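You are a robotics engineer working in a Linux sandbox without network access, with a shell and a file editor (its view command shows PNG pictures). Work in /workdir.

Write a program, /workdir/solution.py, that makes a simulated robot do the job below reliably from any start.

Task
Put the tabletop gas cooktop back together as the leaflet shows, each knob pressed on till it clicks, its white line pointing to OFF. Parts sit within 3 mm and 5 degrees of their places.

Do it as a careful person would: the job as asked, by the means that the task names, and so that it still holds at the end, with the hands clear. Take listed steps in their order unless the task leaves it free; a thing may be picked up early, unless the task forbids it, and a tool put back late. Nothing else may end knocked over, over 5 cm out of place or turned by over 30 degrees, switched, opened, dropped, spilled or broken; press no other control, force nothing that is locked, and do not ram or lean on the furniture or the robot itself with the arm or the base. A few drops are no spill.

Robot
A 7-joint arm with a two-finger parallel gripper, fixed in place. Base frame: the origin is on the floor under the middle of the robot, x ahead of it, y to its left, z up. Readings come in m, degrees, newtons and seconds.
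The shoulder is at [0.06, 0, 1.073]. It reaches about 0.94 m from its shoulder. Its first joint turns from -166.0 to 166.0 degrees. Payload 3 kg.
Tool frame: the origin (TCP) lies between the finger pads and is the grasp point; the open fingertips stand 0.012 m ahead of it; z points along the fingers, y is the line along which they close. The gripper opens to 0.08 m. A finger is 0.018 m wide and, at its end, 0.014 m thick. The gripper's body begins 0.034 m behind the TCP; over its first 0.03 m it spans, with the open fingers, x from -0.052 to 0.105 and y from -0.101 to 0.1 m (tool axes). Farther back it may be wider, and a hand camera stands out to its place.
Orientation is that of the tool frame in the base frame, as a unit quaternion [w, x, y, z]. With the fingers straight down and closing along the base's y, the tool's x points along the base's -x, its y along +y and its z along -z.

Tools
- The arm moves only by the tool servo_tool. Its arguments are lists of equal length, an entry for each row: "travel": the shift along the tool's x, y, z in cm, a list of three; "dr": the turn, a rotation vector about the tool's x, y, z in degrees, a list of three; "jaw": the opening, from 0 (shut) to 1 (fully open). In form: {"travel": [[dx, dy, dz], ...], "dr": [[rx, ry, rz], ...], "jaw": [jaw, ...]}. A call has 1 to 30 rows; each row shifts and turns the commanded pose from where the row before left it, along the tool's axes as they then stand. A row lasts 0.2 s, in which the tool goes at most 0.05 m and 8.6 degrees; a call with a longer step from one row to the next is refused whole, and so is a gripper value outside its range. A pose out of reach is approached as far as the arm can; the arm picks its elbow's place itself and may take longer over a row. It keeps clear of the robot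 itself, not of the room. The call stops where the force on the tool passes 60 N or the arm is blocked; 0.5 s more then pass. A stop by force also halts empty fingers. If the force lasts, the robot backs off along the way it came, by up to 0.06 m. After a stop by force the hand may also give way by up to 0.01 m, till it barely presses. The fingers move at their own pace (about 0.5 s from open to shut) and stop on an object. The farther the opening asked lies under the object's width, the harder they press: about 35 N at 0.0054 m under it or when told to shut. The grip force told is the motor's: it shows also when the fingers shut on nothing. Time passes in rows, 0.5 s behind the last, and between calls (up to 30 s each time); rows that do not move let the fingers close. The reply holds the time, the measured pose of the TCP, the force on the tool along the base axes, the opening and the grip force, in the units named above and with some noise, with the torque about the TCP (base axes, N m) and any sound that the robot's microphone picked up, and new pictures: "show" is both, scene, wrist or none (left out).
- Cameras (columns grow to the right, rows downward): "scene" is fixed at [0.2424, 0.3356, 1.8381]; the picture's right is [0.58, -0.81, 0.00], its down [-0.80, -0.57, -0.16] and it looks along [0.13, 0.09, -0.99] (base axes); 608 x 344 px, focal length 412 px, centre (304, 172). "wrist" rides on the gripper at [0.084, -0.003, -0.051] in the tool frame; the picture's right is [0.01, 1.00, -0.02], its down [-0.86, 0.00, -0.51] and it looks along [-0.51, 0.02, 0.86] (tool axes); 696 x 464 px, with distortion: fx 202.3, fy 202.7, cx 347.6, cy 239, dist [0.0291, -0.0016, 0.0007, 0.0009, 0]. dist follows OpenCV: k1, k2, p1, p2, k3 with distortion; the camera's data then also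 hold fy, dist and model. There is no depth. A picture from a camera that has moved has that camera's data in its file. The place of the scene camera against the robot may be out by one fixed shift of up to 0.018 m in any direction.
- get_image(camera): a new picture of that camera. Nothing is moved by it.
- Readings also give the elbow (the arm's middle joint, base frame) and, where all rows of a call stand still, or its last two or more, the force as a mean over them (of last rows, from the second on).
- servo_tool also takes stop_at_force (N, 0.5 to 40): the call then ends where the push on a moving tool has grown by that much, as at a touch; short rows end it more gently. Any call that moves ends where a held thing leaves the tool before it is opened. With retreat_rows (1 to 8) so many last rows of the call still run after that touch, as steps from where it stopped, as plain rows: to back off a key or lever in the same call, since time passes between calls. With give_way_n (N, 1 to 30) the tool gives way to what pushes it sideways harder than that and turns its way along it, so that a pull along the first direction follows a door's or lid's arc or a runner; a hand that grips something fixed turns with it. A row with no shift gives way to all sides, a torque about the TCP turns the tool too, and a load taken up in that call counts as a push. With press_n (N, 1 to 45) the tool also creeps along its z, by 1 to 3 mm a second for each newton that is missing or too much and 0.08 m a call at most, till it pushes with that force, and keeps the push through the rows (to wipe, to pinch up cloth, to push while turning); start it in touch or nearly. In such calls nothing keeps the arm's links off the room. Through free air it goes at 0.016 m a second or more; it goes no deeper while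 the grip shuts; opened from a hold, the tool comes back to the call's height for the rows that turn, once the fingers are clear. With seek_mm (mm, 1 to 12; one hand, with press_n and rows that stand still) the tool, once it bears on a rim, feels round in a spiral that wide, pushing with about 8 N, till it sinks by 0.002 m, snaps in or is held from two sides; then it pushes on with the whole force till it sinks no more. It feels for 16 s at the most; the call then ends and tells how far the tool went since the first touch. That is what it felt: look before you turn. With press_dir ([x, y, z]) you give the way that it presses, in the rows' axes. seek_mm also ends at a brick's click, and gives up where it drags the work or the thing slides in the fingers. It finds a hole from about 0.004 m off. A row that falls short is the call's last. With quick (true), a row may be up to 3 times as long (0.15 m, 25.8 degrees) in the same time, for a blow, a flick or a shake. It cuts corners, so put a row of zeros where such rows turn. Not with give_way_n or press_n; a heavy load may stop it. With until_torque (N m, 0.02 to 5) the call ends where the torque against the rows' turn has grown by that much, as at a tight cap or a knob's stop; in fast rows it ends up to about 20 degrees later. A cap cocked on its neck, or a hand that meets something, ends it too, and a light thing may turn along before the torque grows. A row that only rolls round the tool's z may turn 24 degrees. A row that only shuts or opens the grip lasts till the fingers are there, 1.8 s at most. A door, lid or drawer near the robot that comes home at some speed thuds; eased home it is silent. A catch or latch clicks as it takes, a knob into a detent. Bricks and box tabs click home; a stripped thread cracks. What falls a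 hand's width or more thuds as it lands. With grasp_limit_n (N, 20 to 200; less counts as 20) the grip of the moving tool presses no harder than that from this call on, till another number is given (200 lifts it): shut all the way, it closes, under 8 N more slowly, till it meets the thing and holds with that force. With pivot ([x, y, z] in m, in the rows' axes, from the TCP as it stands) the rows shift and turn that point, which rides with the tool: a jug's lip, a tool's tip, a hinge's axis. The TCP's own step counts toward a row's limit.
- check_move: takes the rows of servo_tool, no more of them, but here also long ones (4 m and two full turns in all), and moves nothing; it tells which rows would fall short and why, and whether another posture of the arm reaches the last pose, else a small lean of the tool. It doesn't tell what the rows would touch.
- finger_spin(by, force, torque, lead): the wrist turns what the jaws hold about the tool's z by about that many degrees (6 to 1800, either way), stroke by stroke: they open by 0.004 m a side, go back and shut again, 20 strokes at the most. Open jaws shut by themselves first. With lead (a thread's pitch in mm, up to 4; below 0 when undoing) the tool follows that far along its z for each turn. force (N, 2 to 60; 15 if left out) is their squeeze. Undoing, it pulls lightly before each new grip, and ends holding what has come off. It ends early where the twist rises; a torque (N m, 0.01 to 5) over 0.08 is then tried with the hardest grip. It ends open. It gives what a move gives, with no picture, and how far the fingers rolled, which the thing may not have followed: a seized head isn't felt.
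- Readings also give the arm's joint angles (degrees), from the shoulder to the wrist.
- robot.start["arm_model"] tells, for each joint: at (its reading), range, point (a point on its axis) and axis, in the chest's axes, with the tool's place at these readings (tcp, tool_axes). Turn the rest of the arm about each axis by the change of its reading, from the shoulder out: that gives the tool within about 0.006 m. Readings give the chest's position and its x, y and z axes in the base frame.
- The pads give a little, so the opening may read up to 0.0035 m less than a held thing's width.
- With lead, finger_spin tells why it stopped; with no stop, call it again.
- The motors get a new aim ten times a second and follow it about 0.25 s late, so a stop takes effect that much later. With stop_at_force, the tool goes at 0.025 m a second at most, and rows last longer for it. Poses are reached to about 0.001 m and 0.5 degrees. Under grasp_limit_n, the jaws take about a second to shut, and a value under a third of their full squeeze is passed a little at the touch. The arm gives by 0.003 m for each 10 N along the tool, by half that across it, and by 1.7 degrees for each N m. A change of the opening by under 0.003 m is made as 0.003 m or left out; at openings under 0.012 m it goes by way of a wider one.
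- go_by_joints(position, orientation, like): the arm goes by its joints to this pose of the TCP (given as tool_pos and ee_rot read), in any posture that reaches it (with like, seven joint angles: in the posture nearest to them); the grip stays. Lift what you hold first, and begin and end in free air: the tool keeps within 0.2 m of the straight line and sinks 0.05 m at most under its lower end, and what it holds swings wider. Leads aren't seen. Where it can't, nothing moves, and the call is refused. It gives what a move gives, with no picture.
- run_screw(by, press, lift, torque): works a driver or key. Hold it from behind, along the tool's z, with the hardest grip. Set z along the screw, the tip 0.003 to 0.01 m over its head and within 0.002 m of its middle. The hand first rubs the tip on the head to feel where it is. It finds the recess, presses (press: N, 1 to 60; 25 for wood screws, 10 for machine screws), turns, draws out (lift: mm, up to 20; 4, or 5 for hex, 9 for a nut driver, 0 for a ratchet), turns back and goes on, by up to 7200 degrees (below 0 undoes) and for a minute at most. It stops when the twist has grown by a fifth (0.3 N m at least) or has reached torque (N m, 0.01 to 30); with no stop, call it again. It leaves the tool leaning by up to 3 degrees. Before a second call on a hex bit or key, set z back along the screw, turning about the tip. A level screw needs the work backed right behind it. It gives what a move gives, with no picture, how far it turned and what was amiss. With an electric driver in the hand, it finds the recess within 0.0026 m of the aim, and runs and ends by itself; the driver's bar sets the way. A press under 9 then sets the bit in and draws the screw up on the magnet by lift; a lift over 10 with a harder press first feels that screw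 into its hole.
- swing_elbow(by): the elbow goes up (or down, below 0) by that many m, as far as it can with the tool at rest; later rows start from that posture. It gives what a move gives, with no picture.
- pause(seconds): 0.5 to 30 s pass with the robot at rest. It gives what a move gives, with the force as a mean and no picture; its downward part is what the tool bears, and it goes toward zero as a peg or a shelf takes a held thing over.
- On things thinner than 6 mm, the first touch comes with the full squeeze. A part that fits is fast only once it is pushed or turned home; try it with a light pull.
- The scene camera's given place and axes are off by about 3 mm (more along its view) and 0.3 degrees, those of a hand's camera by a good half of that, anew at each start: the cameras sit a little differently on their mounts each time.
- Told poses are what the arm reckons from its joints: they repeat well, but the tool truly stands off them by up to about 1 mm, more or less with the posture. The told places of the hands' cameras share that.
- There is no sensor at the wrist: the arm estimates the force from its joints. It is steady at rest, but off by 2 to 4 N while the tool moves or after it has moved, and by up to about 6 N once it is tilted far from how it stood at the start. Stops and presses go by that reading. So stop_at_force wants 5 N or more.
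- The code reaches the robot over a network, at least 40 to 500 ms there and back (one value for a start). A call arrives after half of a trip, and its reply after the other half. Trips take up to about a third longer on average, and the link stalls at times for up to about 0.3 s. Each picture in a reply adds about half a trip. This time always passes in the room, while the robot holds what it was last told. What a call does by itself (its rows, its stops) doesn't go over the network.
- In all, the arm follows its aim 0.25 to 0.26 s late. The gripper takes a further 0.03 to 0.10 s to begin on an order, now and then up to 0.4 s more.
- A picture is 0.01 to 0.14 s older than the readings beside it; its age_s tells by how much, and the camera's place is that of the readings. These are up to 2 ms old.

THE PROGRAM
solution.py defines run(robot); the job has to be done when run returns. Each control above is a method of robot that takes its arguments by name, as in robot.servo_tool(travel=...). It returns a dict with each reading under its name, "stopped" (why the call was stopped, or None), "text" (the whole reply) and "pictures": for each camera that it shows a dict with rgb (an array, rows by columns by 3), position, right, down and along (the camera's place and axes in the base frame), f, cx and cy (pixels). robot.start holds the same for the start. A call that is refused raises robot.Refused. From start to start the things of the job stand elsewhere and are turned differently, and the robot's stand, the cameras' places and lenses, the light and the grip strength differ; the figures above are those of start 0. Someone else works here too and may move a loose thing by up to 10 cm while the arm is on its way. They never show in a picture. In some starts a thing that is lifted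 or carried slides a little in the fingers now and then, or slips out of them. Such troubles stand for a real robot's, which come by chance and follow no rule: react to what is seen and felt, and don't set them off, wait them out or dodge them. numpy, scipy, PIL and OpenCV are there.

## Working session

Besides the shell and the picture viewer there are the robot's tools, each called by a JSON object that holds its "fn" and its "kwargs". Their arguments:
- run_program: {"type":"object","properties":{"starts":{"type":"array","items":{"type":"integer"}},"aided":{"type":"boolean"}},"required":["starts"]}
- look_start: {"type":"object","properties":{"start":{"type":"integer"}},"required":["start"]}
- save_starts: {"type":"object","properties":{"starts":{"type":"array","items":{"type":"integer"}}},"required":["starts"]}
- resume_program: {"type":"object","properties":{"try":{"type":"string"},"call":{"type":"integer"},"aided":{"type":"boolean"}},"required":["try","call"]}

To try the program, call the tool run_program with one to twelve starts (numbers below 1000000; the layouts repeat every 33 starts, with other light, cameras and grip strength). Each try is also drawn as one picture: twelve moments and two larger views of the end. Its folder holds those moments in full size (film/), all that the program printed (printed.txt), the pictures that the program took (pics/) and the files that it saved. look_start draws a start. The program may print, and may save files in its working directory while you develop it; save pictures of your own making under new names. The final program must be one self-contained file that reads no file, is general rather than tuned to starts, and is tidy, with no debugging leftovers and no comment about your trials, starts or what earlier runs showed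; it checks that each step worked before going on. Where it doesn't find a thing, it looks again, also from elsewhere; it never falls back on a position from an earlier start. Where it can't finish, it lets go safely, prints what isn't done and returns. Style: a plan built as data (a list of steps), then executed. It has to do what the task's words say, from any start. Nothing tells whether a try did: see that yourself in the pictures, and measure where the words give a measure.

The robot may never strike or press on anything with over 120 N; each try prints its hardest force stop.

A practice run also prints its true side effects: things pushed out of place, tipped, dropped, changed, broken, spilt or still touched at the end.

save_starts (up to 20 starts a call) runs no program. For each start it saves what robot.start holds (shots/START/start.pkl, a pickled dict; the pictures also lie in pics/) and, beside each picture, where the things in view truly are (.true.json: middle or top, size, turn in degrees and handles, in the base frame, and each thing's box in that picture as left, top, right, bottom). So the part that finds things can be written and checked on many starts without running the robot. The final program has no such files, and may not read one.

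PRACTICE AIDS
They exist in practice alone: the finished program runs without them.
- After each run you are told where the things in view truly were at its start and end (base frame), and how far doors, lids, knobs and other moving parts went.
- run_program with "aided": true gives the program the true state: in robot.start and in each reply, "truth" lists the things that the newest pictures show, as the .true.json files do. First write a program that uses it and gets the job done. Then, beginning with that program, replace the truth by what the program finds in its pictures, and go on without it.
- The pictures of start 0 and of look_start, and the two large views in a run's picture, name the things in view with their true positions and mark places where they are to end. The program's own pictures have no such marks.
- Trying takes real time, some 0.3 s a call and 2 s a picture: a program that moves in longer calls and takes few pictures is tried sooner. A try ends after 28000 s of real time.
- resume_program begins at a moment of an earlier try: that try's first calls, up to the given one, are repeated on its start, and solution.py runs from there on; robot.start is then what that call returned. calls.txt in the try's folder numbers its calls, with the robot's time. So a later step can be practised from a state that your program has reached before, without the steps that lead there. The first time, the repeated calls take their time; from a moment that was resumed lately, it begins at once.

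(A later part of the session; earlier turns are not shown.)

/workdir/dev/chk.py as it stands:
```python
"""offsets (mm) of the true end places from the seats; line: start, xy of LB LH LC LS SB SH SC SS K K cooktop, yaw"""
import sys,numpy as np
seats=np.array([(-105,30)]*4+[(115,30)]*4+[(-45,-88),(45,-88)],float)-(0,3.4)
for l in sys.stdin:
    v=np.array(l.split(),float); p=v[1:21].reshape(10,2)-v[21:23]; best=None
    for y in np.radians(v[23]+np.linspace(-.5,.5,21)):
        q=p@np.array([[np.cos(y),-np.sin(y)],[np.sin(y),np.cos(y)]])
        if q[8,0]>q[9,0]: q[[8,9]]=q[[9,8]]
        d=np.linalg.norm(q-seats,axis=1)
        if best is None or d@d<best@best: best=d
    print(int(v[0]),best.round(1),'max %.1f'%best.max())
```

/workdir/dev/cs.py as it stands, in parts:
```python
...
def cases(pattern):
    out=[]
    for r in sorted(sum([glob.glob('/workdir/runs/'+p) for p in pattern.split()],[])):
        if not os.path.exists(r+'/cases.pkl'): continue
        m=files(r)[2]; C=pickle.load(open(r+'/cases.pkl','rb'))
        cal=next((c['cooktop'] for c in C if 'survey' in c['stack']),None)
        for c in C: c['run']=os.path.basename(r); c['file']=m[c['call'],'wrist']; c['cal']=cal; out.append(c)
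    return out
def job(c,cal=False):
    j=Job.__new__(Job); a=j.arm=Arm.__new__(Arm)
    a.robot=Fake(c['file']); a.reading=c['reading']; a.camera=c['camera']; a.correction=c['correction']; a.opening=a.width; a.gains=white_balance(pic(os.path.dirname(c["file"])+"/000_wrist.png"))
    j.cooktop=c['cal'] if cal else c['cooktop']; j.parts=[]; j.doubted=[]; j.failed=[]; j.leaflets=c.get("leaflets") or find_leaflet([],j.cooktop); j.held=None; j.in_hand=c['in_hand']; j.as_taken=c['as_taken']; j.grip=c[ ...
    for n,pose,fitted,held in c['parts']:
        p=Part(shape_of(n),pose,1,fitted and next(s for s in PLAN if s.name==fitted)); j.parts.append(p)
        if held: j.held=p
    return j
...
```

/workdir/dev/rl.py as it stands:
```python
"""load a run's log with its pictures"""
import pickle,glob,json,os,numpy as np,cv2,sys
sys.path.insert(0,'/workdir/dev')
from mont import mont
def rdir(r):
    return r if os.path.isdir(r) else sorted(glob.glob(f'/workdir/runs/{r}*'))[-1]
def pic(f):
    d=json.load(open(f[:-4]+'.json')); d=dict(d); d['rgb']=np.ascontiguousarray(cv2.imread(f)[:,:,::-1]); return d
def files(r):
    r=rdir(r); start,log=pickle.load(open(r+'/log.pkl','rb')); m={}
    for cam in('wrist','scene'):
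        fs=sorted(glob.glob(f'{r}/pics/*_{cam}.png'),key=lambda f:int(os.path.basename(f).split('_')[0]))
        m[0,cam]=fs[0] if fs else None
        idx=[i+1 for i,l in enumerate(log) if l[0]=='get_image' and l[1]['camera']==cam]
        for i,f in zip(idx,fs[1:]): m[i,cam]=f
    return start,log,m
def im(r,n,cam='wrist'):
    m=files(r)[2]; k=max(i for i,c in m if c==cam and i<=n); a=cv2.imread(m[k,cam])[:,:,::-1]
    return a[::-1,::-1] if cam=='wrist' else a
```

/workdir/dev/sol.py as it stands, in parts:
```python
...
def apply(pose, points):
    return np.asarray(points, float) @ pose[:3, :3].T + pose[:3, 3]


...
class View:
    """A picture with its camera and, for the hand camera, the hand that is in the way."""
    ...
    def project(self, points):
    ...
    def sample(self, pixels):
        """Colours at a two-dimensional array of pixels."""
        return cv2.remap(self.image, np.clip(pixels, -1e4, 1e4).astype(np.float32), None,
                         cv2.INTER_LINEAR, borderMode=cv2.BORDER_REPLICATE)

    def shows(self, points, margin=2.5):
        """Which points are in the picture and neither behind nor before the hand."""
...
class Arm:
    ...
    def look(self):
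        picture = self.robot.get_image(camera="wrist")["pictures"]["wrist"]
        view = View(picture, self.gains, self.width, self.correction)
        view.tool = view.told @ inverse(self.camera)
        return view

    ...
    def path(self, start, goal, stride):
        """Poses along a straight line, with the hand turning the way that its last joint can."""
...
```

{"fn": "run_program", "kwargs": {"starts": [528,530,532,534,536,538]}}

```text
start 528: the program ran to its end; ended at 361 s after 283 calls; force stops 0; side effects: none; picture: runs/051_start528/film.png
truly, at the start (base frame, m): large drip bowl middle [0.166, 0.649, 0.757], turned -48.0 degrees; large burner head middle [0.224, 0.499, 0.758], turned 140.0 degrees; large burner cap middle [0.391, 0.345, 0.755], turned -57.0 degrees; large pan support middle [0.29, 0.776, 0.774], turned -48.0 degrees; small drip bowl middle [0.576, 0.209, 0.757], turned 142.0 degrees; small burner head middle [0.466, 0.272, 0.758], turned -95.0 degrees; small burner cap middle [0.295, 0.436, 0.755], turned -74.0 degrees; small pan support middle [0.737, 0.322, 0.774], turned 61.0 degrees; cooktop knob middle [0.08, 0.716, 0.761], turned -54.0 degrees; cooktop knob middle [0.691, 0.146, 0.761], turned -48.0 degrees
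truly, at the end (base frame, m): large drip bowl middle [0.428, 0.604, 0.807], turned -79.0 degrees; large burner head middle [0.428, 0.604, 0.815], turned 131.0 degrees; large burner cap middle [0.427, 0.604, 0.826], turned -25.0 degrees; large pan support middle [0.429, 0.604, 0.824], turned -48.0 degrees; small drip bowl middle [0.576, 0.442, 0.807], turned 171.0 degrees; small burner head middle [0.576, 0.442, 0.815], turned -95.0 degrees; small burner cap middle [0.576, 0.441, 0.826], turned -93.0 degrees; small pan support middle [0.576, 0.442, 0.824], turned 42.0 degrees; cooktop knob middle [0.382, 0.481, 0.813], turned -47.0 degrees; cooktop knob middle [0.442, 0.414, 0.813], turned -47.0 degrees; tabletop gas cooktop middle [0.48, 0.509, 0.781], turned -48.0 degrees; cooktop board middle [0.446, 0.478, 0.744], turned -48.0 degrees
small burner cap: it has been moved

start 530: the program ran to its end; ended at 366 s after 273 calls; force stops 0; side effects: none; picture: runs/051_start530/film.png
truly, at the start (base frame, m): large drip bowl middle [0.104, 0.612, 0.755], turned -31.0 degrees; large burner head middle [0.431, 0.384, 0.756], turned 21.0 degrees; large burner cap middle [0.165, 0.488, 0.753], turned -133.0 degrees; large pan support middle [0.186, 0.769, 0.772], turned -31.0 degrees; small drip bowl middle [0.634, 0.272, 0.755], turned 128.0 degrees; small burner head middle [0.35, 0.42, 0.756], turned 54.0 degrees; small burner cap middle [0.519, 0.336, 0.753], turned -89.0 degrees; small pan support middle [0.774, 0.449, 0.772], turned -7.0 degrees; cooktop knob middle [0.005, 0.693, 0.759], turned 174.0 degrees; cooktop knob middle [0.769, 0.277, 0.759], turned -73.0 degrees
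truly, at the end (base frame, m): large drip bowl middle [0.368, 0.646, 0.805], turned -44.0 degrees; large burner head middle [0.368, 0.646, 0.813], turned 111.0 degrees; large burner cap middle [0.368, 0.647, 0.824], turned -114.0 degrees; large pan support middle [0.368, 0.647, 0.822], turned -31.0 degrees; small drip bowl middle [0.558, 0.535, 0.805], turned 158.0 degrees; small burner head middle [0.558, 0.535, 0.813], turned 38.0 degrees; small burner cap middle [0.557, 0.534, 0.824], turned -87.0 degrees; small pan support middle [0.558, 0.536, 0.822], turned -31.0 degrees; cooktop knob middle [0.36, 0.514, 0.811], turned -30.0 degrees; cooktop knob middle [0.437, 0.468, 0.811], turned -31.0 degrees; tabletop gas cooktop middle [0.446, 0.57, 0.779], turned -31.0 degrees; cooktop board middle [0.422, 0.53, 0.742], turned -31.0 degrees

start 532: the program ran to its end; ended at 450 s after 293 calls; force stops 0; side effects: none; picture: runs/051_start532/film.png
truly, at the start (base frame, m): large drip bowl middle [0.494, 0.497, 0.766], turned -79.0 degrees; large burner head middle [0.502, 0.313, 0.767], turned 23.0 degrees; large burner cap middle [0.526, 0.134, 0.764], turned -153.0 degrees; large pan support middle [0.666, 0.54, 0.783], turned -79.0 degrees; small drip bowl middle [0.595, -0.129, 0.766], turned 58.0 degrees; small burner head middle [0.538, 0.008, 0.767], turned 150.0 degrees; small burner cap middle [0.505, 0.219, 0.764], turned 60.0 degrees; small pan support middle [0.809, -0.205, 0.783], turned -158.0 degrees; cooktop knob middle [0.516, 0.621, 0.77], turned -11.0 degrees; cooktop knob middle [0.651, -0.271, 0.766], turned 101.0 degrees
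truly, at the end (base frame, m): large drip bowl middle [0.695, 0.321, 0.816], turned -112.0 degrees; large burner head middle [0.695, 0.321, 0.824], turned 115.0 degrees; large burner cap middle [0.695, 0.322, 0.835], turned -139.0 degrees; large pan support middle [0.694, 0.322, 0.833], turned -79.0 degrees; small drip bowl middle [0.735, 0.105, 0.816], turned 88.0 degrees; small burner head middle [0.736, 0.105, 0.824], turned 117.0 degrees; small burner cap middle [0.736, 0.105, 0.835], turned 59.0 degrees; small pan support middle [0.736, 0.105, 0.833], turned -169.0 degrees; cooktop knob middle [0.59, 0.24, 0.822], turned -80.0 degrees; cooktop knob middle [0.607, 0.152, 0.822], turned -80.0 degrees; tabletop gas cooktop middle [0.689, 0.213, 0.79], turned -79.0 degrees; cooktop board middle [0.644, 0.205, 0.753], turned -79.0 degrees
small burner head: it has been moved

start 534: the program ran to its end; ended at 396 s after 287 calls; force stops 0; side effects: none; picture: runs/051_start534/film.png
truly, at the start (base frame, m): large drip bowl middle [0.092, 0.695, 0.753], turned -35.0 degrees; large burner head middle [0.179, 0.575, 0.754], turned -66.0 degrees; large burner cap middle [0.36, 0.466, 0.752], turned -88.0 degrees; large pan support middle [0.186, 0.846, 0.77], turned -35.0 degrees; small drip bowl middle [0.668, 0.271, 0.753], turned 86.0 degrees; small burner head middle [0.305, 0.515, 0.754], turned 81.0 degrees; small burner cap middle [0.451, 0.37, 0.752], turned -25.0 degrees; small pan support middle [0.794, 0.485, 0.77], turned 47.0 degrees; cooktop knob middle [-0.025, 0.779, 0.755], turned -115.0 degrees; cooktop knob middle [0.637, 0.442, 0.757], turned 93.0 degrees
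truly, at the end (base frame, m): large drip bowl middle [0.359, 0.709, 0.803], turned -55.0 degrees; large burner head middle [0.359, 0.709, 0.811], turned 6.0 degrees; large burner cap middle [0.36, 0.709, 0.823], turned -122.0 degrees; large pan support middle [0.358, 0.709, 0.82], turned -35.0 degrees; small drip bowl middle [0.539, 0.582, 0.803], turned 111.0 degrees; small burner head middle [0.538, 0.583, 0.811], turned 62.0 degrees; small burner cap middle [0.539, 0.583, 0.823], turned -15.0 degrees; small pan support middle [0.54, 0.583, 0.82], turned 55.0 degrees; cooktop knob middle [0.414, 0.526, 0.81], turned -35.0 degrees; cooktop knob middle [0.34, 0.578, 0.81], turned -35.0 degrees; tabletop gas cooktop middle [0.43, 0.628, 0.777], turned -35.0 degrees; cooktop board middle [0.403, 0.59, 0.74], turned -35.0 degrees

start 536: the program ran to its end; ended at 511 s after 296 calls; force stops 0; side effects: none; picture: runs/051_start536/film.png
truly, at the start (base frame, m): large drip bowl middle [0.217, 0.706, 0.767], turned -43.0 degrees; large burner head middle [0.423, 0.425, 0.768], turned 29.0 degrees; large burner cap middle [0.283, 0.568, 0.765], turned -65.0 degrees; large pan support middle [0.331, 0.841, 0.784], turned -43.0 degrees; small drip bowl middle [0.706, 0.209, 0.767], turned 107.0 degrees; small burner head middle [0.51, 0.38, 0.768], turned 144.0 degrees; small burner cap middle [0.362, 0.525, 0.765], turned 55.0 degrees; small pan support middle [0.831, 0.41, 0.784], turned 58.0 degrees; cooktop knob middle [0.127, 0.753, 0.771], turned 44.0 degrees; cooktop knob middle [0.892, 0.316, 0.771], turned -179.0 degrees; tabletop gas cooktop middle [0.54, 0.59, 0.791], turned -43.0 degrees; cooktop board middle [0.509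, 0.556, 0.754], turned -43.0 degrees
truly, at the end (base frame, m): large drip bowl middle [0.482, 0.681, 0.817], turned -44.0 degrees; large burner head middle [0.482, 0.682, 0.825], turned 45.0 degrees; large burner cap middle [0.482, 0.682, 0.836], turned -77.0 degrees; large pan support middle [0.482, 0.681, 0.834], turned -44.0 degrees; small drip bowl middle [0.642, 0.53, 0.817], turned 124.0 degrees; small burner head middle [0.642, 0.53, 0.825], turned 146.0 degrees; small burner cap middle [0.642, 0.53, 0.836], turned 54.0 degrees; small pan support middle [0.642, 0.53, 0.834], turned 46.0 degrees; cooktop knob middle [0.445, 0.554, 0.823], turned -44.0 degrees; cooktop knob middle [0.51, 0.492, 0.823], turned -43.0 degrees; tabletop gas cooktop middle [0.54, 0.59, 0.791], turned -43.0 degrees; cooktop board middle [0.509, 0.556, 0.754], turned -43.0 degrees

start 538: the program ran to its end; ended at 434 s after 293 calls; force stops 0; side effects: none; picture: runs/051_start538/film.png
truly, at the start (base frame, m): large drip bowl middle [0.371, 0.671, 0.763], turned -57.0 degrees; large burner head middle [0.527, 0.33, 0.764], turned -124.0 degrees; large burner cap middle [0.415, 0.516, 0.762], turned 3.0 degrees; large pan support middle [0.514, 0.776, 0.78], turned -57.0 degrees; small drip bowl middle [0.672, 0.158, 0.763], turned -55.0 degrees; small burner head middle [0.593, 0.28, 0.764], turned 4.0 degrees; small burner cap middle [0.466, 0.452, 0.762], turned -152.0 degrees; small pan support middle [0.911, 0.278, 0.78], turned -155.0 degrees; cooktop knob middle [0.285, 0.751, 0.767], turned 137.0 degrees; cooktop knob middle [0.755, 0.256, 0.767], turned 89.0 degrees; cooktop board middle [0.62, 0.458, 0.75], turned -57.0 degrees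; tabletop gas cooktop middle [0.659, 0.483, 0.787], turned -57.0 degrees
truly, at the end (base frame, m): large drip bowl middle [0.624, 0.586, 0.813], turned -56.0 degrees; large burner head middle [0.624, 0.584, 0.821], turned -120.0 degrees; large burner cap middle [0.624, 0.584, 0.833], turned -9.0 degrees; large pan support middle [0.624, 0.585, 0.83], turned -147.0 degrees; small drip bowl middle [0.743, 0.4, 0.813], turned -52.0 degrees; small burner head middle [0.743, 0.4, 0.821], turned 2.0 degrees; small burner cap middle [0.743, 0.4, 0.833], turned -168.0 degrees; small pan support middle [0.744, 0.4, 0.83], turned -147.0 degrees; cooktop knob middle [0.606, 0.395, 0.819], turned -57.0 degrees; cooktop knob middle [0.557, 0.47, 0.819], turned -58.0 degrees; tabletop gas cooktop middle [0.659, 0.483, 0.787], turned -57.0 degrees; cooktop board middle [0.62, 0.458, 0.75], turned -57.0 degrees
```

```bash
cd /workdir && python dev/chk.py <<'EOF'
528 428 604 428 604 427 604 429 604 576 442 576 442 576 441 576 442 382 481 442 414 480 509 -48
530 368 646 368 646 368 647 368 647 558 535 558 535 557 534 558 536 360 514 437 468 446 570 -31
532 695 321 695 321 695 322 694 322 735 105 736 105 736 105 736 105 590 240 607 152 689 213 -79
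534 359 709 359 709 360 709 358 709 539 582 538 583 539 583 540 583 414 526 340 578 430 628 -35
536 482 681 482 682 482 682 482 681 642 530 642 530 642 530 642 530 445 554 510 492 540 590 -43
538 624 586 624 584 624 584 624 585 743 400 743 400 743 400 744 400 606 395 557 470 659 483 -57
EOF
ls runs/051_start528; head -c 600 runs/051_start528/calls.txt; echo; for d in runs/051*; do echo $d $(grep -ciE "snap|click" $d/calls.txt); cat $d/printed.txt; done
```

```text
528 [1.1 1.1 2.  0.5 1.1 1.1 1.5 1.1 0.3 0.8] max 2.0
530 [1.1 1.1 1.3 1.3 0.7 0.7 1.7 1.6 0.8 1.4] max 1.7
532 [0.6 0.6 1.  1.8 1.6 0.6 0.6 0.6 0.8 0.7] max 1.8
534 [1.1 1.1 1.3 1.7 1.8 1.6 0.8 0.9 1.2 1.4] max 1.8
536 [0.5 0.5 0.5 0.5 0.4 0.4 0.4 0.4 0.7 0.7] max 0.7
538 [0.6 1.7 1.7 0.8 1.  1.  1.  0.8 1.5 0.9] max 1.7
calls.txt
film
film.png
pics
printed.txt
solution.py
1 0.1 s get_image
2 3.5 s servo_tool
3 3.6 s get_image
4 7.2 s servo_tool
5 7.3 s get_image
6 10.0 s servo_tool
7 10.0 s get_image
8 14.5 s servo_tool
9 14.6 s get_image
10 18.1 s servo_tool
11 18.2 s get_image
12 23.6 s servo_tool
13 25.4 s servo_tool
14 27.8 s servo_tool
15 29.1 s servo_tool
16 31.5 s servo_tool
17 31.5 s get_image
18 34.6 s servo_tool
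19 34.6 s get_image
20 37.6 s servo_tool
21 37.7 s get_image
22 53.7 s servo_tool
23 53.8 s get_image
24 55.4 s servo_tool
25 57.2 s servo_tool
26 57.3 s get_image
27 58.5 s servo_tool
28 60.7 s servo_tool
29 61.6 s servo_tool
30 63.0 s servo_
runs/051_start528 0
small burner cap: it has been moved
runs/051_start530 0
runs/051_start532 0
small burner head: it has been moved
runs/051_start534 0
runs/051_start536 0
runs/051_start538 0
```

View /workdir/runs/051_start536/film.png

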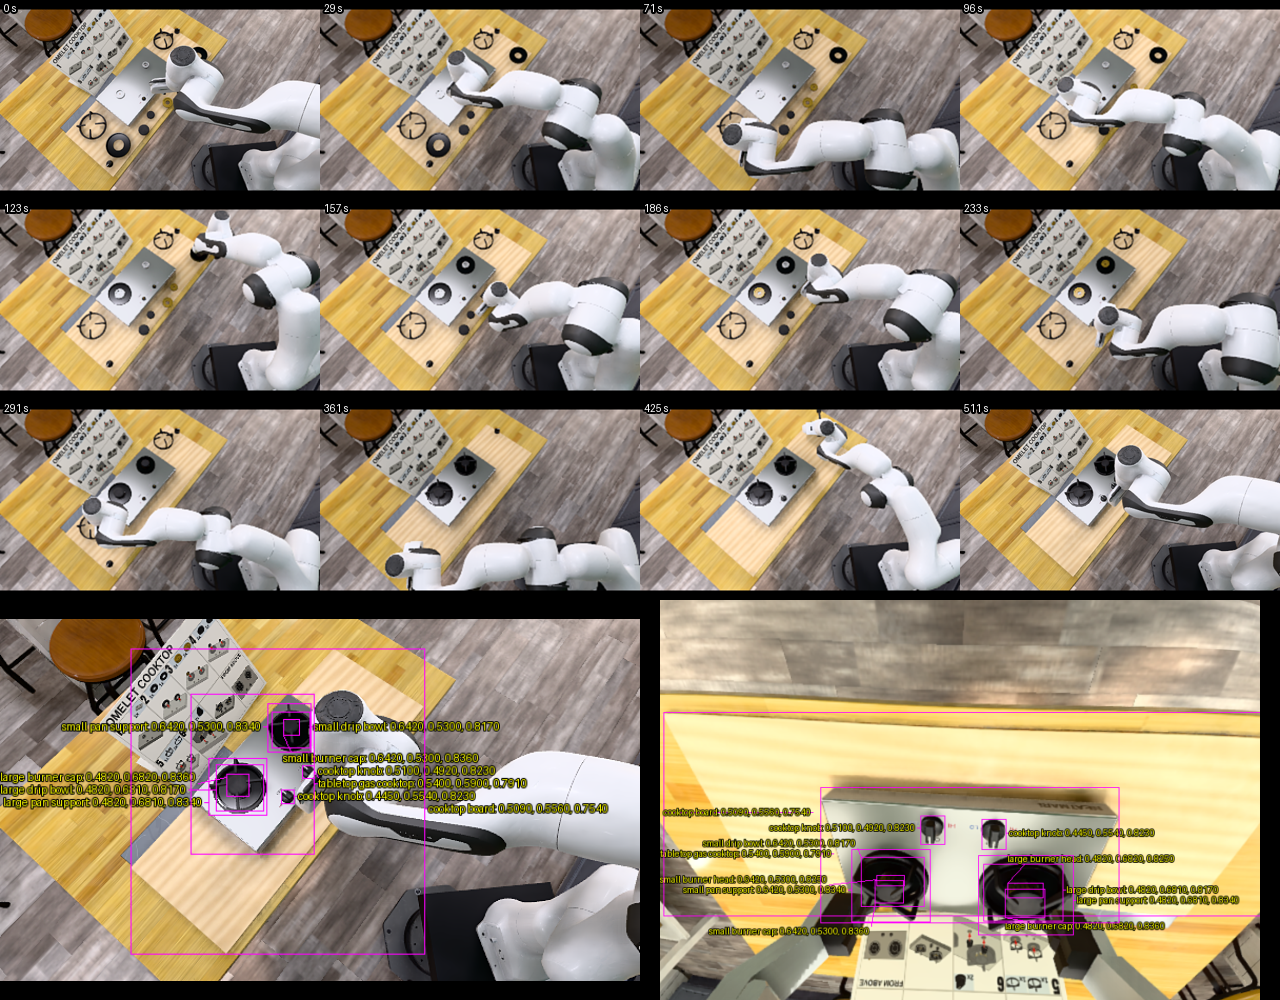

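```bash
cd /workdir && ls pics dev/*.png /tmp/*leaf* 2>/dev/null | grep -i leaf | head; ls runs | head -8; ls runs/001*/pics | head -30
```

```text
/tmp/leaf.pkl
002_start1
003_start3
004_start3
005_start9
006_start3
007_start0
007_start1
007_start2ls: cannot access 'runs/001*/pics': No such file or directory
```

```bash
cd /workdir/dev && cat > t41.py <<'EOF'
from cs import *
C=[c for c in cases('050_start504') if len(c['leaflets'])==1]
L=C[-1]['leaflets'][0]
u=np.arange(-210,210,0.4); v=np.linspace(1,0,750)
P=np.stack([np.broadcast_to(u[None],(len(v),len(u))),np.broadcast_to((148*v)[:,None],(len(v),len(u))),np.broadcast_to((3+262*v)[:,None],(len(v),len(u)))],-1)
P=apply(L,P); best=np.full(P.shape[:2],0.0); out=np.zeros(P.shape,np.float32)
for c in C:
    if any(h for *_,h in c['parts']) or sum(bool(f) for _,_,f,_ in c['parts'])>6: continue
    vw=job(c).arm.look(); px=vw.project(P); ok=vw.shows(P,6)&(((P-vw.eye)@vw.camera[:3,2])>50)
    dx=np.gradient(px,axis=1); dy=np.gradient(px,axis=0); q=np.minimum(np.linalg.norm(dx,axis=-1),np.linalg.norm(dy,axis=-1))*ok
    m=q>best*1.15; out[m]=vw.sample(px)[m]; best[m]=q[m]
cv2.imwrite('/tmp/leaf.png',np.clip(out,0,255).astype(np.uint8)[...,::-1])
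EOF
python t41.py
```

```text
(no output)
```

View /tmp/leaf.png

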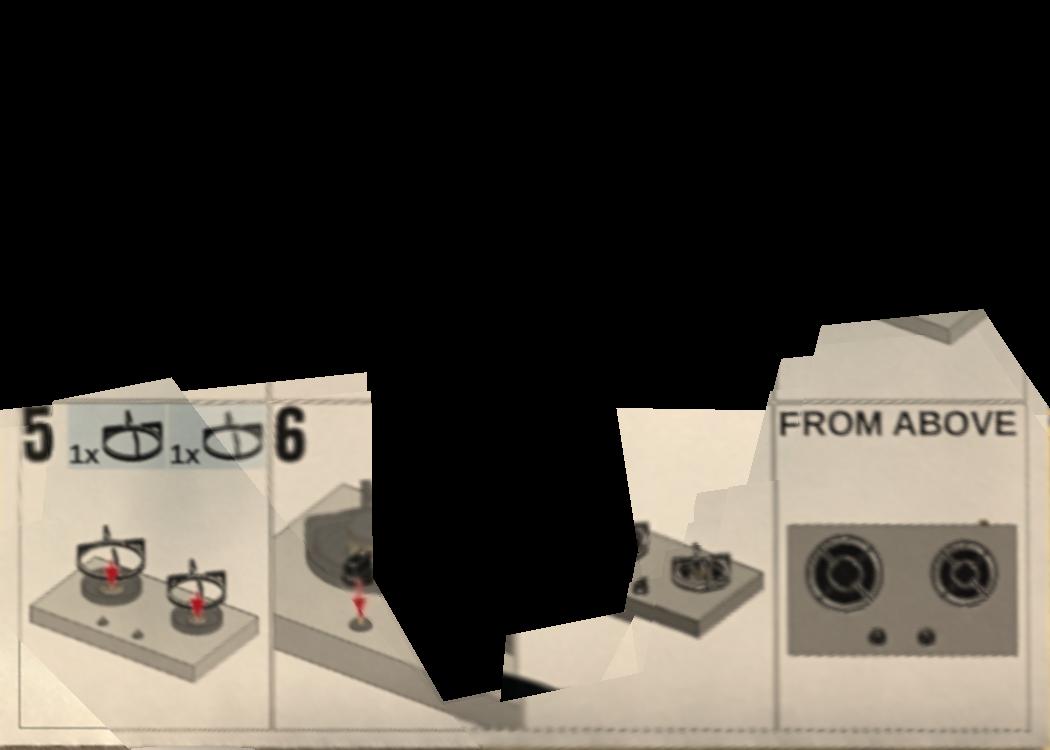

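```bash
cd /workdir/dev && python - <<'EOF'
from cs import *
C=cases('050_start504'); L=C[-1]['leaflets'][0]
u=np.arange(-210,210,0.4); v=np.linspace(1,0.45,410)
P=np.stack([np.broadcast_to(u[None],(len(v),len(u))),np.broadcast_to((148*v)[:,None],(len(v),len(u))),np.broadcast_to((3+262*v)[:,None],(len(v),len(u)))],-1)
P=apply(L,P); vw=job(C[0]).arm.look(); a=vw.sample(vw.project(P))
sv=View(pic(os.path.dirname(C[0]['file'])+'/000_scene.png')); b=sv.sample(sv.project(P))
cv2.imwrite('/tmp/leaf2.png',np.clip(np.vstack([a,b]),0,255).astype(np.uint8)[...,::-1])
EOF
```

```text
(no output)
```

View /tmp/leaf2.png

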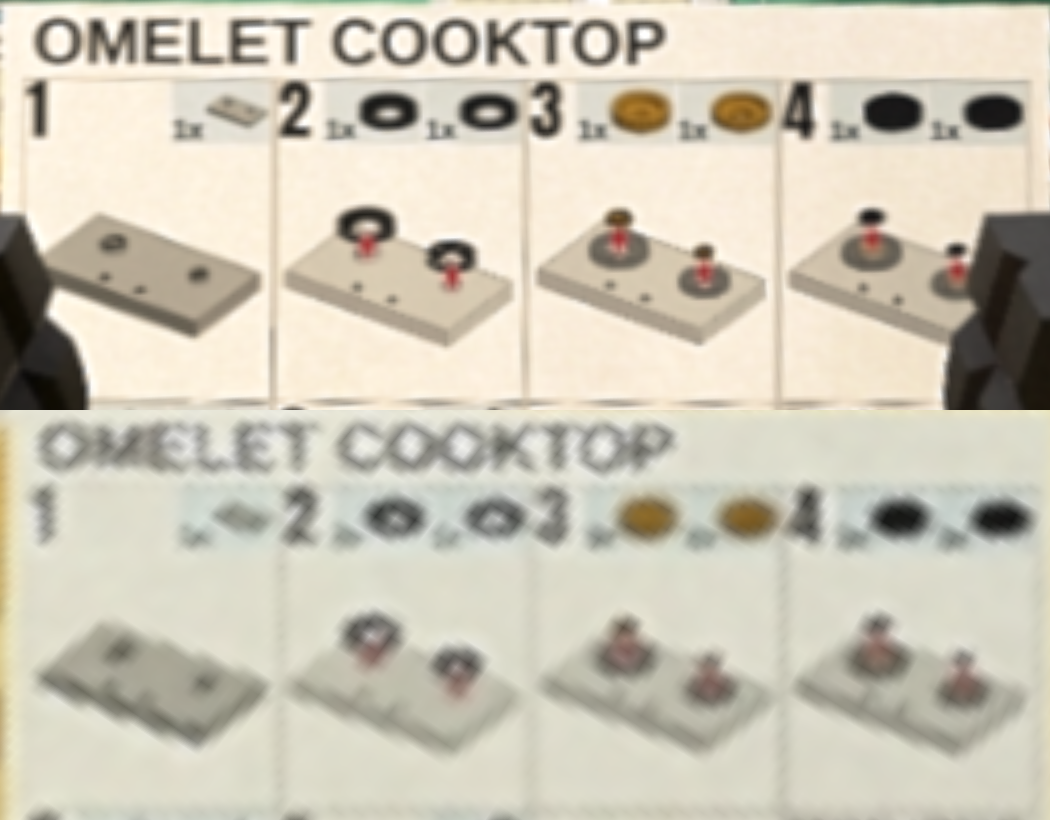

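{"fn": "run_program", "kwargs": {"starts": [23,24,25,26,27,28,29,30,31,32]}}

```text
start 23: the program ran to its end; ended at 511 s after 286 calls; force stops 0; side effects: none; picture: runs/052_start23/film.png
truly, at the start (base frame, m): large drip bowl middle [0.437, 0.407, 0.755], turned -78.0 degrees; large burner head middle [0.408, 0.268, 0.756], turned -152.0 degrees; large burner cap middle [0.482, 0.045, 0.753], turned 137.0 degrees; large pan support middle [0.608, 0.453, 0.772], turned -78.0 degrees; small drip bowl middle [0.537, -0.195, 0.755], turned 4.0 degrees; small burner head middle [0.477, -0.053, 0.756], turned 128.0 degrees; small burner cap middle [0.444, 0.189, 0.753], turned 91.0 degrees; small pan support middle [0.768, -0.278, 0.772], turned -30.0 degrees; cooktop knob middle [0.46, 0.519, 0.759], turned 52.0 degrees; cooktop knob middle [0.753, -0.105, 0.759], turned 32.0 degrees; tabletop gas cooktop middle [0.637, 0.127, 0.779], turned -78.0 degrees; cooktop board middle [0.592, 0.118, 0.742], turned -78.0 degrees
truly, at the end (base frame, m): large drip bowl middle [0.641, 0.235, 0.805], turned -110.0 degrees; large burner head middle [0.641, 0.235, 0.813], turned -169.0 degrees; large burner cap middle [0.641, 0.235, 0.824], turned 164.0 degrees; large pan support middle [0.641, 0.235, 0.822], turned -78.0 degrees; small drip bowl middle [0.687, 0.02, 0.805], turned 32.0 degrees; small burner head middle [0.686, 0.02, 0.813], turned 147.0 degrees; small burner cap middle [0.686, 0.02, 0.824], turned 103.0 degrees; small pan support middle [0.686, 0.019, 0.822], turned -78.0 degrees; cooktop knob middle [0.556, 0.064, 0.811], turned -79.0 degrees; cooktop knob middle [0.538, 0.152, 0.811], turned -78.0 degrees;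 tabletop gas cooktop middle [0.637, 0.127, 0.779], turned -78.0 degrees; cooktop board middle [0.592, 0.118, 0.742], turned -78.0 degrees
small burner cap: the fingers didn't close on it

start 24: the program ran to its end; ended at 413 s after 301 calls; force stops 0; side effects: none; picture: runs/052_start24/film.png
truly, at the start (base frame, m): large drip bowl middle [0.183, 0.569, 0.767], turned -42.0 degrees; large burner head middle [0.446, 0.275, 0.768], turned 2.0 degrees; large burner cap middle [0.228, 0.445, 0.766], turned 70.0 degrees; large pan support middle [0.295, 0.706, 0.784], turned -42.0 degrees; small drip bowl middle [0.634, 0.145, 0.767], turned 139.0 degrees; small burner head middle [0.333, 0.386, 0.768], turned 30.0 degrees; small burner cap middle [0.559, 0.196, 0.766], turned 6.0 degrees; small pan support middle [0.849, 0.225, 0.784], turned 63.0 degrees; cooktop knob middle [0.174, 0.772, 0.768], turned -122.0 degrees; cooktop knob middle [0.705, 0.054, 0.771], turned -103.0 degrees
truly, at the end (base frame, m): large drip bowl middle [0.449, 0.549, 0.817], turned -69.0 degrees; large burner head middle [0.45, 0.55, 0.825], turned 105.0 degrees; large burner cap middle [0.45, 0.549, 0.837], turned 104.0 degrees; large pan support middle [0.45, 0.55, 0.834], turned -42.0 degrees; small drip bowl middle [0.613, 0.403, 0.817], turned 156.0 degrees; small burner head middle [0.613, 0.402, 0.825], turned 25.0 degrees; small burner cap middle [0.613, 0.401, 0.837], turned 5.0 degrees; small pan support middle [0.612, 0.402, 0.834], turned 48.0 degrees; cooktop knob middle [0.415, 0.421, 0.823], turned -42.0 degrees; cooktop knob middle [0.481, 0.361, 0.823], turned -42.0 degrees; tabletop gas cooktop middle [0.51, 0.459, 0.791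], turned -42.0 degrees; cooktop board middle [0.479, 0.425, 0.754], turned -42.0 degrees

start 25: the program ran to its end; ended at 368 s after 288 calls; force stops 0; side effects: none; picture: runs/052_start25/film.png
truly, at the start (base frame, m): large drip bowl middle [0.09, 0.664, 0.76], turned -38.0 degrees; large burner head middle [0.359, 0.405, 0.761], turned 123.0 degrees; large burner cap middle [0.148, 0.555, 0.759], turned -173.0 degrees; large pan support middle [0.191, 0.81, 0.777], turned -38.0 degrees; small drip bowl middle [0.611, 0.299, 0.76], turned 76.0 degrees; small burner head middle [0.415, 0.354, 0.761], turned 177.0 degrees; small burner cap middle [0.266, 0.5, 0.759], turned 115.0 degrees; small pan support middle [0.782, 0.406, 0.777], turned 169.0 degrees; cooktop knob middle [-0.015, 0.716, 0.764], turned -116.0 degrees; cooktop knob middle [0.668, 0.231, 0.764], turned 128.0 degrees
truly, at the end (base frame, m): large drip bowl middle [0.358, 0.664, 0.81], turned -47.0 degrees; large burner head middle [0.357, 0.665, 0.818], turned -140.0 degrees; large burner cap middle [0.357, 0.665, 0.83], turned -178.0 degrees; large pan support middle [0.357, 0.665, 0.827], turned -38.0 degrees; small drip bowl middle [0.531, 0.529, 0.81], turned 97.0 degrees; small burner head middle [0.529, 0.529, 0.818], turned -174.0 degrees; small burner cap middle [0.53, 0.53, 0.83], turned 74.0 degrees; small pan support middle [0.531, 0.529, 0.827], turned 142.0 degrees; cooktop knob middle [0.332, 0.535, 0.816], turned -38.0 degrees; cooktop knob middle [0.403, 0.479, 0.816], turned -39.0 degrees; tabletop gas cooktop middle [0.424, 0.579, 0.784], turned -38.0 degrees; cooktop board middle [0.395, 0.543, 0.747], turned -38.0 degrees
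large drip bowl: it has been moved

start 26: the program ran to its end; ended at 419 s after 304 calls; force stops 0; side effects: none; picture: runs/052_start26/film.png
truly, at the start (base frame, m): large drip bowl middle [0.37, 0.596, 0.76], turned -56.0 degrees; large burner head middle [0.549, 0.253, 0.761], turned 98.0 degrees; large burner cap middle [0.386, 0.436, 0.758], turned 152.0 degrees; large pan support middle [0.511, 0.704, 0.777], turned -56.0 degrees; small drip bowl middle [0.729, 0.0, 0.76], turned -161.0 degrees; small burner head middle [0.476, 0.393, 0.761], turned 179.0 degrees; small burner cap middle [0.604, 0.18, 0.758], turned 44.0 degrees; small pan support middle [0.928, 0.181, 0.777], turned 177.0 degrees; cooktop knob middle [0.326, 0.74, 0.761], turned 165.0 degrees; cooktop knob middle [0.742, 0.089, 0.764], turned 56.0 degrees
truly, at the end (base frame, m): large drip bowl middle [0.624, 0.516, 0.81], turned -81.0 degrees; large burner head middle [0.625, 0.516, 0.818], turned -170.0 degrees; large burner cap middle [0.624, 0.516, 0.829], turned 156.0 degrees; large pan support middle [0.624, 0.516, 0.827], turned -55.0 degrees; small drip bowl middle [0.749, 0.334, 0.81], turned -141.0 degrees; small burner head middle [0.748, 0.334, 0.818], turned 180.0 degrees; small burner cap middle [0.748, 0.333, 0.829], turned 53.0 degrees; small pan support middle [0.748, 0.334, 0.827], turned 125.0 degrees; cooktop knob middle [0.612, 0.325, 0.816], turned -56.0 degrees; cooktop knob middle [0.561, 0.399, 0.816], turned -56.0 degrees; tabletop gas cooktop middle [0.662, 0.414, 0.784], turned -56.0 degrees; cooktop board middle [0.624, 0.388, 0.747], turned -56.0 degrees

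start 27: the program ran to its end; ended at 383 s after 284 calls; force stops 0; side effects: none; picture: runs/052_start27/film.png
truly, at the start (base frame, m): large drip bowl middle [0.18, 0.632, 0.765], turned -39.0 degrees; large burner head middle [0.429, 0.386, 0.766], turned -32.0 degrees; large burner cap middle [0.258, 0.475, 0.763], turned -127.0 degrees; large pan support middle [0.285, 0.775, 0.782], turned -39.0 degrees; small drip bowl middle [0.65, 0.266, 0.765], turned -5.0 degrees; small burner head middle [0.349, 0.432, 0.766], turned 38.0 degrees; small burner cap middle [0.514, 0.329, 0.763], turned 43.0 degrees; small pan support middle [0.812, 0.378, 0.782], turned 130.0 degrees; cooktop knob middle [0.142, 0.753, 0.769], turned -139.0 degrees; cooktop knob middle [0.764, 0.164, 0.769], turned -75.0 degrees; tabletop gas cooktop middle [0.512, 0.539, 0.789], turned -39.0 degrees; cooktop board middle [0.482, 0.503, 0.752], turned -39.0 degrees
truly, at the end (base frame, m): large drip bowl middle [0.447, 0.625, 0.815], turned -67.0 degrees; large burner head middle [0.447, 0.626, 0.823], turned 63.0 degrees; large burner cap middle [0.447, 0.626, 0.834], turned -108.0 degrees; large pan support middle [0.447, 0.626, 0.832], turned -39.0 degrees; small drip bowl middle [0.618, 0.486, 0.815], turned 15.0 degrees; small burner head middle [0.617, 0.487, 0.823], turned 27.0 degrees; small burner cap middle [0.618, 0.486, 0.834], turned 55.0 degrees; small pan support middle [0.617, 0.486, 0.832], turned 141.0 degrees; cooktop knob middle [0.419, 0.497, 0.821], turned -39.0 degrees; cooktop knob middle [0.488, 0.439, 0.821], turned -39.0 degrees; tabletop gas cooktop middle [0.512, 0.539, 0.789], turned -39.0 degrees; cooktop board middle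 [0.483, 0.503, 0.752], turned -39.0 degrees
large drip bowl: it has been moved

start 28: the program ran to its end; ended at 391 s after 292 calls; force stops 0; side effects: none; picture: runs/052_start28/film.png
truly, at the start (base frame, m): large drip bowl middle [0.206, 0.559, 0.755], turned -44.0 degrees; large burner head middle [0.28, 0.422, 0.756], turned -12.0 degrees; large burner cap middle [0.443, 0.291, 0.754], turned -34.0 degrees; large pan support middle [0.322, 0.693, 0.772], turned -44.0 degrees; small drip bowl middle [0.724, 0.042, 0.755], turned -9.0 degrees; small burner head middle [0.491, 0.215, 0.756], turned -126.0 degrees; small burner cap middle [0.353, 0.377, 0.754], turned -14.0 degrees; small pan support middle [0.814, 0.272, 0.772], turned -133.0 degrees; cooktop knob middle [0.166, 0.708, 0.759], turned 10.0 degrees; cooktop knob middle [0.81, 0.097, 0.759], turned 96.0 degrees; tabletop gas cooktop middle [0.529, 0.439, 0.779], turned -44.0 degrees; cooktop board middle [0.497, 0.406, 0.742], turned -44.0 degrees
truly, at the end (base frame, m): large drip bowl middle [0.472, 0.532, 0.805], turned -56.0 degrees; large burner head middle [0.471, 0.531, 0.813], turned 67.0 degrees; large burner cap middle [0.472, 0.53, 0.825], turned -77.0 degrees; large pan support middle [0.472, 0.531, 0.822], turned -44.0 degrees; small drip bowl middle [0.63, 0.379, 0.805], turned 23.0 degrees; small burner head middle [0.63, 0.378, 0.813], turned -115.0 degrees; small burner cap middle [0.63, 0.379, 0.825], turned -32.0 degrees; small pan support middle [0.63, 0.378, 0.822], turned -134.0 degrees; cooktop knob middle [0.433, 0.405, 0.812], turned -44.0 degrees; cooktop knob middle [0.498, 0.342, 0.812], turned -44.0 degrees; tabletop gas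 cooktop middle [0.529, 0.44, 0.779], turned -44.0 degrees; cooktop board middle [0.497, 0.406, 0.742], turned -44.0 degrees
small burner cap: it has been moved

start 29: the program ran to its end; ended at 360 s after 274 calls; force stops 0; side effects: none; picture: runs/052_start29/film.png
truly, at the start (base frame, m): large drip bowl middle [0.633, 0.293, 0.764], turned -92.0 degrees; large burner head middle [0.567, -0.081, 0.765], turned 35.0 degrees; large burner cap middle [0.569, 0.166, 0.763], turned 159.0 degrees; large pan support middle [0.81, 0.297, 0.781], turned -92.0 degrees; small drip bowl middle [0.587, -0.461, 0.764], turned -99.0 degrees; small burner head middle [0.585, 0.01, 0.765], turned 28.0 degrees; small burner cap middle [0.594, -0.155, 0.763], turned -104.0 degrees; small pan support middle [0.849, -0.357, 0.781], turned 51.0 degrees; cooktop knob middle [0.698, 0.399, 0.768], turned -89.0 degrees; cooktop knob middle [0.718, -0.444, 0.768], turned -167.0 degrees; cooktop board middle [0.714, -0.025, 0.751], turned -92.0 degrees; tabletop gas cooktop middle [0.76, -0.026, 0.788], turned -92.0 degrees
truly, at the end (base frame, m): large drip bowl middle [0.79, 0.078, 0.814], turned -108.0 degrees; large burner head middle [0.789, 0.078, 0.822], turned 137.0 degrees; large burner cap middle [0.79, 0.078, 0.834], turned 151.0 degrees; large pan support middle [0.789, 0.078, 0.831], turned -92.0 degrees; small drip bowl middle [0.781, -0.142, 0.814], turned -71.0 degrees; small burner head middle [0.782, -0.142, 0.822], turned 21.0 degrees; small burner cap middle [0.782, -0.142, 0.834], turned -77.0 degrees; small pan support middle [0.782, -0.142, 0.831], turned -2.0 degrees; cooktop knob middle [0.669, 0.022, 0.82], turned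 -93.0 degrees; cooktop knob middle [0.666, -0.068, 0.82], turned -92.0 degrees; tabletop gas cooktop middle [0.76, -0.026, 0.788], turned -92.0 degrees; cooktop board middle [0.714, -0.025, 0.751], turned -92.0 degrees

start 30: the program ran to its end; ended at 386 s after 290 calls; force stops 0; side effects: none; picture: runs/052_start30/film.png
truly, at the start (base frame, m): large drip bowl middle [0.459, 0.478, 0.76], turned -76.0 degrees; large burner head middle [0.518, 0.098, 0.761], turned -49.0 degrees; large burner cap middle [0.424, 0.34, 0.759], turned -136.0 degrees; large pan support middle [0.628, 0.532, 0.777], turned -76.0 degrees; small drip bowl middle [0.62, -0.179, 0.76], turned -74.0 degrees; small burner head middle [0.48, 0.226, 0.761], turned 42.0 degrees; small burner cap middle [0.534, -0.027, 0.759], turned -107.0 degrees; small pan support middle [0.797, -0.141, 0.777], turned -125.0 degrees; cooktop knob middle [0.631, 0.645, 0.764], turned -72.0 degrees; cooktop knob middle [0.707, -0.237, 0.764], turned -68.0 degrees; tabletop gas cooktop middle [0.671, 0.207, 0.784], turned -76.0 degrees
truly, at the end (base frame, m): large drip bowl middle [0.67, 0.315, 0.81], turned -105.0 degrees; large burner head middle [0.67, 0.315, 0.818], turned -51.0 degrees; large burner cap middle [0.671, 0.315, 0.83], turned -153.0 degrees; large pan support middle [0.67, 0.315, 0.827], turned -76.0 degrees; small drip bowl middle [0.724, 0.102, 0.81], turned -43.0 degrees; small burner head middle [0.725, 0.102, 0.818], turned 39.0 degrees; small burner cap middle [0.725, 0.102, 0.83], turned -86.0 degrees; small pan support middle [0.725, 0.102, 0.827], turned -166.0 degrees; cooktop knob middle [0.571, 0.228, 0.816], turned -75.0 degrees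; cooktop knob middle [0.593, 0.141, 0.816], turned -75.0 degrees; tabletop gas cooktop middle [0.671, 0.207, 0.784], turned -76.0 degrees; cooktop board middle [0.627, 0.196, 0.747], turned -76.0 degrees

start 31: the program ran to its end; ended at 423 s after 297 calls; force stops 0; side effects: none; picture: runs/052_start31/film.png
truly, at the start (base frame, m): large drip bowl middle [0.471, 0.513, 0.76], turned -77.0 degrees; large burner head middle [0.515, 0.15, 0.761], turned -110.0 degrees; large burner cap middle [0.465, 0.337, 0.759], turned -172.0 degrees; large pan support middle [0.641, 0.562, 0.777], turned -77.0 degrees; small drip bowl middle [0.606, -0.123, 0.76], turned -180.0 degrees; small burner head middle [0.51, 0.234, 0.761], turned -55.0 degrees; small burner cap middle [0.53, 0.039, 0.759], turned -64.0 degrees; small pan support middle [0.827, -0.059, 0.777], turned 77.0 degrees; cooktop knob middle [0.573, 0.646, 0.764], turned -179.0 degrees; cooktop knob middle [0.738, -0.175, 0.764], turned 57.0 degrees
truly, at the end (base frame, m): large drip bowl middle [0.676, 0.345, 0.81], turned -107.0 degrees; large burner head middle [0.675, 0.345, 0.818], turned -19.0 degrees; large burner cap middle [0.676, 0.345, 0.83], turned 154.0 degrees; large pan support middle [0.677, 0.345, 0.827], turned -77.0 degrees; small drip bowl middle [0.725, 0.131, 0.81], turned -150.0 degrees; small burner head middle [0.724, 0.13, 0.818], turned -72.0 degrees; small burner cap middle [0.725, 0.13, 0.83], turned -49.0 degrees; small pan support middle [0.726, 0.13, 0.827], turned 13.0 degrees; cooktop knob middle [0.573, 0.259, 0.816], turned -78.0 degrees; cooktop knob middle [0.594, 0.172, 0.816], turned -78.0 degrees; tabletop gas cooktop middle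 [0.673, 0.236, 0.784], turned -77.0 degrees; cooktop board middle [0.629, 0.226, 0.747], turned -77.0 degrees

start 32: the program ran to its end; ended at 435 s after 290 calls; force stops 0; side effects: none; picture: runs/052_start32/film.png
truly, at the start (base frame, m): large drip bowl middle [0.533, 0.217, 0.75], turned -96.0 degrees; large burner head middle [0.456, -0.14, 0.751], turned 175.0 degrees; large burner cap middle [0.458, 0.123, 0.749], turned -140.0 degrees; large pan support middle [0.71, 0.208, 0.767], turned -96.0 degrees; small drip bowl middle [0.459, -0.428, 0.75], turned 35.0 degrees; small burner head middle [0.441, -0.311, 0.751], turned 174.0 degrees; small burner cap middle [0.482, 0.009, 0.749], turned -8.0 degrees; small pan support middle [0.686, -0.518, 0.767], turned -99.0 degrees; cooktop knob middle [0.515, 0.355, 0.754], turned 90.0 degrees; cooktop knob middle [0.547, -0.545, 0.754], turned -70.0 degrees; tabletop gas cooktop middle [0.635, -0.111, 0.774], turned -96.0 degrees; cooktop board middle [0.589, -0.106, 0.737], turned -96.0 degrees
truly, at the end (base frame, m): large drip bowl middle [0.674, -0.009, 0.8], turned -118.0 degrees; large burner head middle [0.672, -0.01, 0.808], turned 173.0 degrees; large burner cap middle [0.672, -0.01, 0.82], turned 171.0 degrees; large pan support middle [0.673, -0.008, 0.817], turned -102.0 degrees; small drip bowl middle [0.648, -0.228, 0.8], turned 60.0 degrees; small burner head middle [0.648, -0.227, 0.808], turned 169.0 degrees; small burner cap middle [0.648, -0.227, 0.82], turned -92.0 degrees; small pan support middle [0.648, -0.228, 0.817], turned -96.0 degrees; cooktop knob middle [0.549, -0.056, 0.806], turned -96.0 degrees; cooktop knob middle [0.539, -0.145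, 0.806], turned -96.0 degrees; tabletop gas cooktop middle [0.635, -0.111, 0.774], turned -96.0 degrees; cooktop board middle [0.589, -0.106, 0.737], turned -96.0 degrees
```

```bash
cd /workdir && python dev/chk.py <<'EOF'
23 641 235 641 235 641 235 641 235 687 20 686 20 686 20 686 19 556 64 538 152 637 127 -78
24 449 549 450 550 450 549 450 550 613 403 613 402 613 401 612 402 415 421 481 361 510 459 -42
25 358 664 357 665 357 665 357 665 531 529 529 529 530 530 531 529 332 535 403 479 424 579 -38
26 624 516 625 516 624 516 624 516 749 334 748 334 748 333 748 334 612 325 561 399 662 414 -56
27 447 625 447 626 447 626 447 626 618 486 617 487 618 486 617 486 419 497 488 439 512 539 -39
28 472 532 471 531 472 530 472 531 630 379 630 378 630 379 630 378 433 405 498 342 529 440 -44
29 790 78 789 78 790 78 789 78 781 -142 782 -142 782 -142 782 -142 669 22 666 -68 760 -26 -92
30 670 315 670 315 671 315 670 315 724 102 725 102 725 102 725 102 571 228 593 141 671 207 -76
31 676 345 675 345 676 345 677 345 725 131 724 130 725 130 726 130 573 259 594 172 673 236 -77
32 674 -9 672 -10 672 -10 673 -8 648 -228 648 -227 648 -227 648 -228 549 -56 539 -145 635 -111 -96
EOF
ls runs/052_start32/pics | tr '\n' ' ' | sed 's/_wrist.json//g; s/[0-9]*_wrist.png//g'; echo; sed -n '140,290p' runs/052_start32/calls.txt | awk '{printf "%s:%s%s ",$1,$2,($4=="get_image"?"*":"")}'
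```

```text
23 [0.5 0.5 0.5 0.5 0.4 0.7 0.7 1.1 0.4 0.8] max 1.1
24 [1.  0.8 0.2 0.8 1.5 0.5 0.6 1.2 0.5 1. ] max 1.5
25 [0.7 0.8 0.8 0.8 0.1 2.  1.3 0.1 0.3 0.3] max 2.0
26 [0.8 0.3 0.8 0.8 0.2 0.8 1.3 0.8 0.7 0.4] max 1.3
27 [1.3 0.7 0.7 0.7 0.7 0.9 0.7 1.  0.3 1.2] max 1.3
28 [0.1 1.4 2.1 1.1 0.3 1.3 0.3 1.3 0.5 1. ] max 2.1
29 [0.2 1.2 0.2 1.2 1.6 0.6 0.6 0.6 1.2 1.1] max 1.6
30 [0.9 0.9 0.4 0.9 1.2 0.2 0.2 0.2 0.3 0.6] max 1.2
31 [0.9 0.8 0.9 1.8 1.2 0.7 0.3 1.3 0.9 0.3] max 1.8
32 [1.  1.3 1.3 1.7 0.6 1.4 1.4 0.6 0.2 0.5] max 1.7
000_scene.json 000_scene.png 000  001_scene.json 001_scene.png 003  006  008  011  013  021  024  026  031  035  041  045  047  057  059  063  069  073  075  083  085  089  095  099  101  110  113  117  123  126  128  136  139  143  148  152  154  163  166  169  175  178  180  188  190  193  196  201  206  208  217  221  223  228  233  235  242  246  249  254  258  260  278  281  285  290  293  295  313  315  318  320  322  324  326  
140:222.5 141:222.7* 142:224.3 143:226.2 144:226.4* 145:227.6 146:229.9 147:231.5 148:233.0 149:233.2* 150:234.8 151:237.9 152:238.1* 153:239.6 154:239.8* 155:240.8 156:242.7 157:243.8 158:245.3 159:246.6 160:249.1 161:249.3* 162:252.1 163:252.3* 164:255.6 165:255.7* 166:257.6 167:258.5 168:258.7* 169:260.0 170:262.2 171:263.3 172:264.8 173:265.0* 174:266.6 175:268.9 176:270.1 177:270.3* 178:271.9 179:272.0* 180:273.1 181:276.4 182:277.3 183:278.2 184:279.3 185:280.8 186:281.9 187:283.8 188:284.0* 189:287.2 190:288.7 191:288.9* 192:290.8 193:291.0* 194:292.4 195:294.6 196:295.7 197:297.2 198:297.4* 199:298.9 200:301.8 201:303.0 202:303.2* 203:304.8 204:304.9* 205:306.0 206:309.3 207:310.7 208:312.2 209:313.3 210:315.0 211:315.2* 212:319.1 213:321.1 214:321.3* 215:326.9 216:328.5 217:328.7* 218:329.9 219:332.2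 220:333.3 221:334.8 222:335.0* 223:336.3 224:342.0 225:342.2* 226:343.7 227:343.9* 228:345.0 229:347.8 230:348.9 231:350.4 232:351.5 233:352.6 234:353.7 235:354.8 236:355.9 237:356.9 238:358.0 239:359.5 240:360.6 241:362.1 242:363.2 243:364.6 244:364.9* 245:368.4 246:370.4 247:370.6* 248:374.1 249:375.7 250:375.9* 251:377.1 252:379.4 253:380.5 254:381.9 255:382.1* 256:383.4 257:386.9 258:387.1* 259:388.6 260:388.8* 261:389.9 262:393.0 263:394.4 264:396.4 265:397.5 266:398.6 267:399.7 268:400.8 269:401.9 270:403.0 271:404.2 272:405.7 273:406.8 274:408.3 275:409.4 276:410.6 277:410.8* 278:412.6 279:412.8* 280:415.6 281:415.8* 282:420.4 283:420.6* 284:424.3 285:424.4* 286:430.4 287:430.6* 288:432.6 289:432.8* 290:435.4 
```

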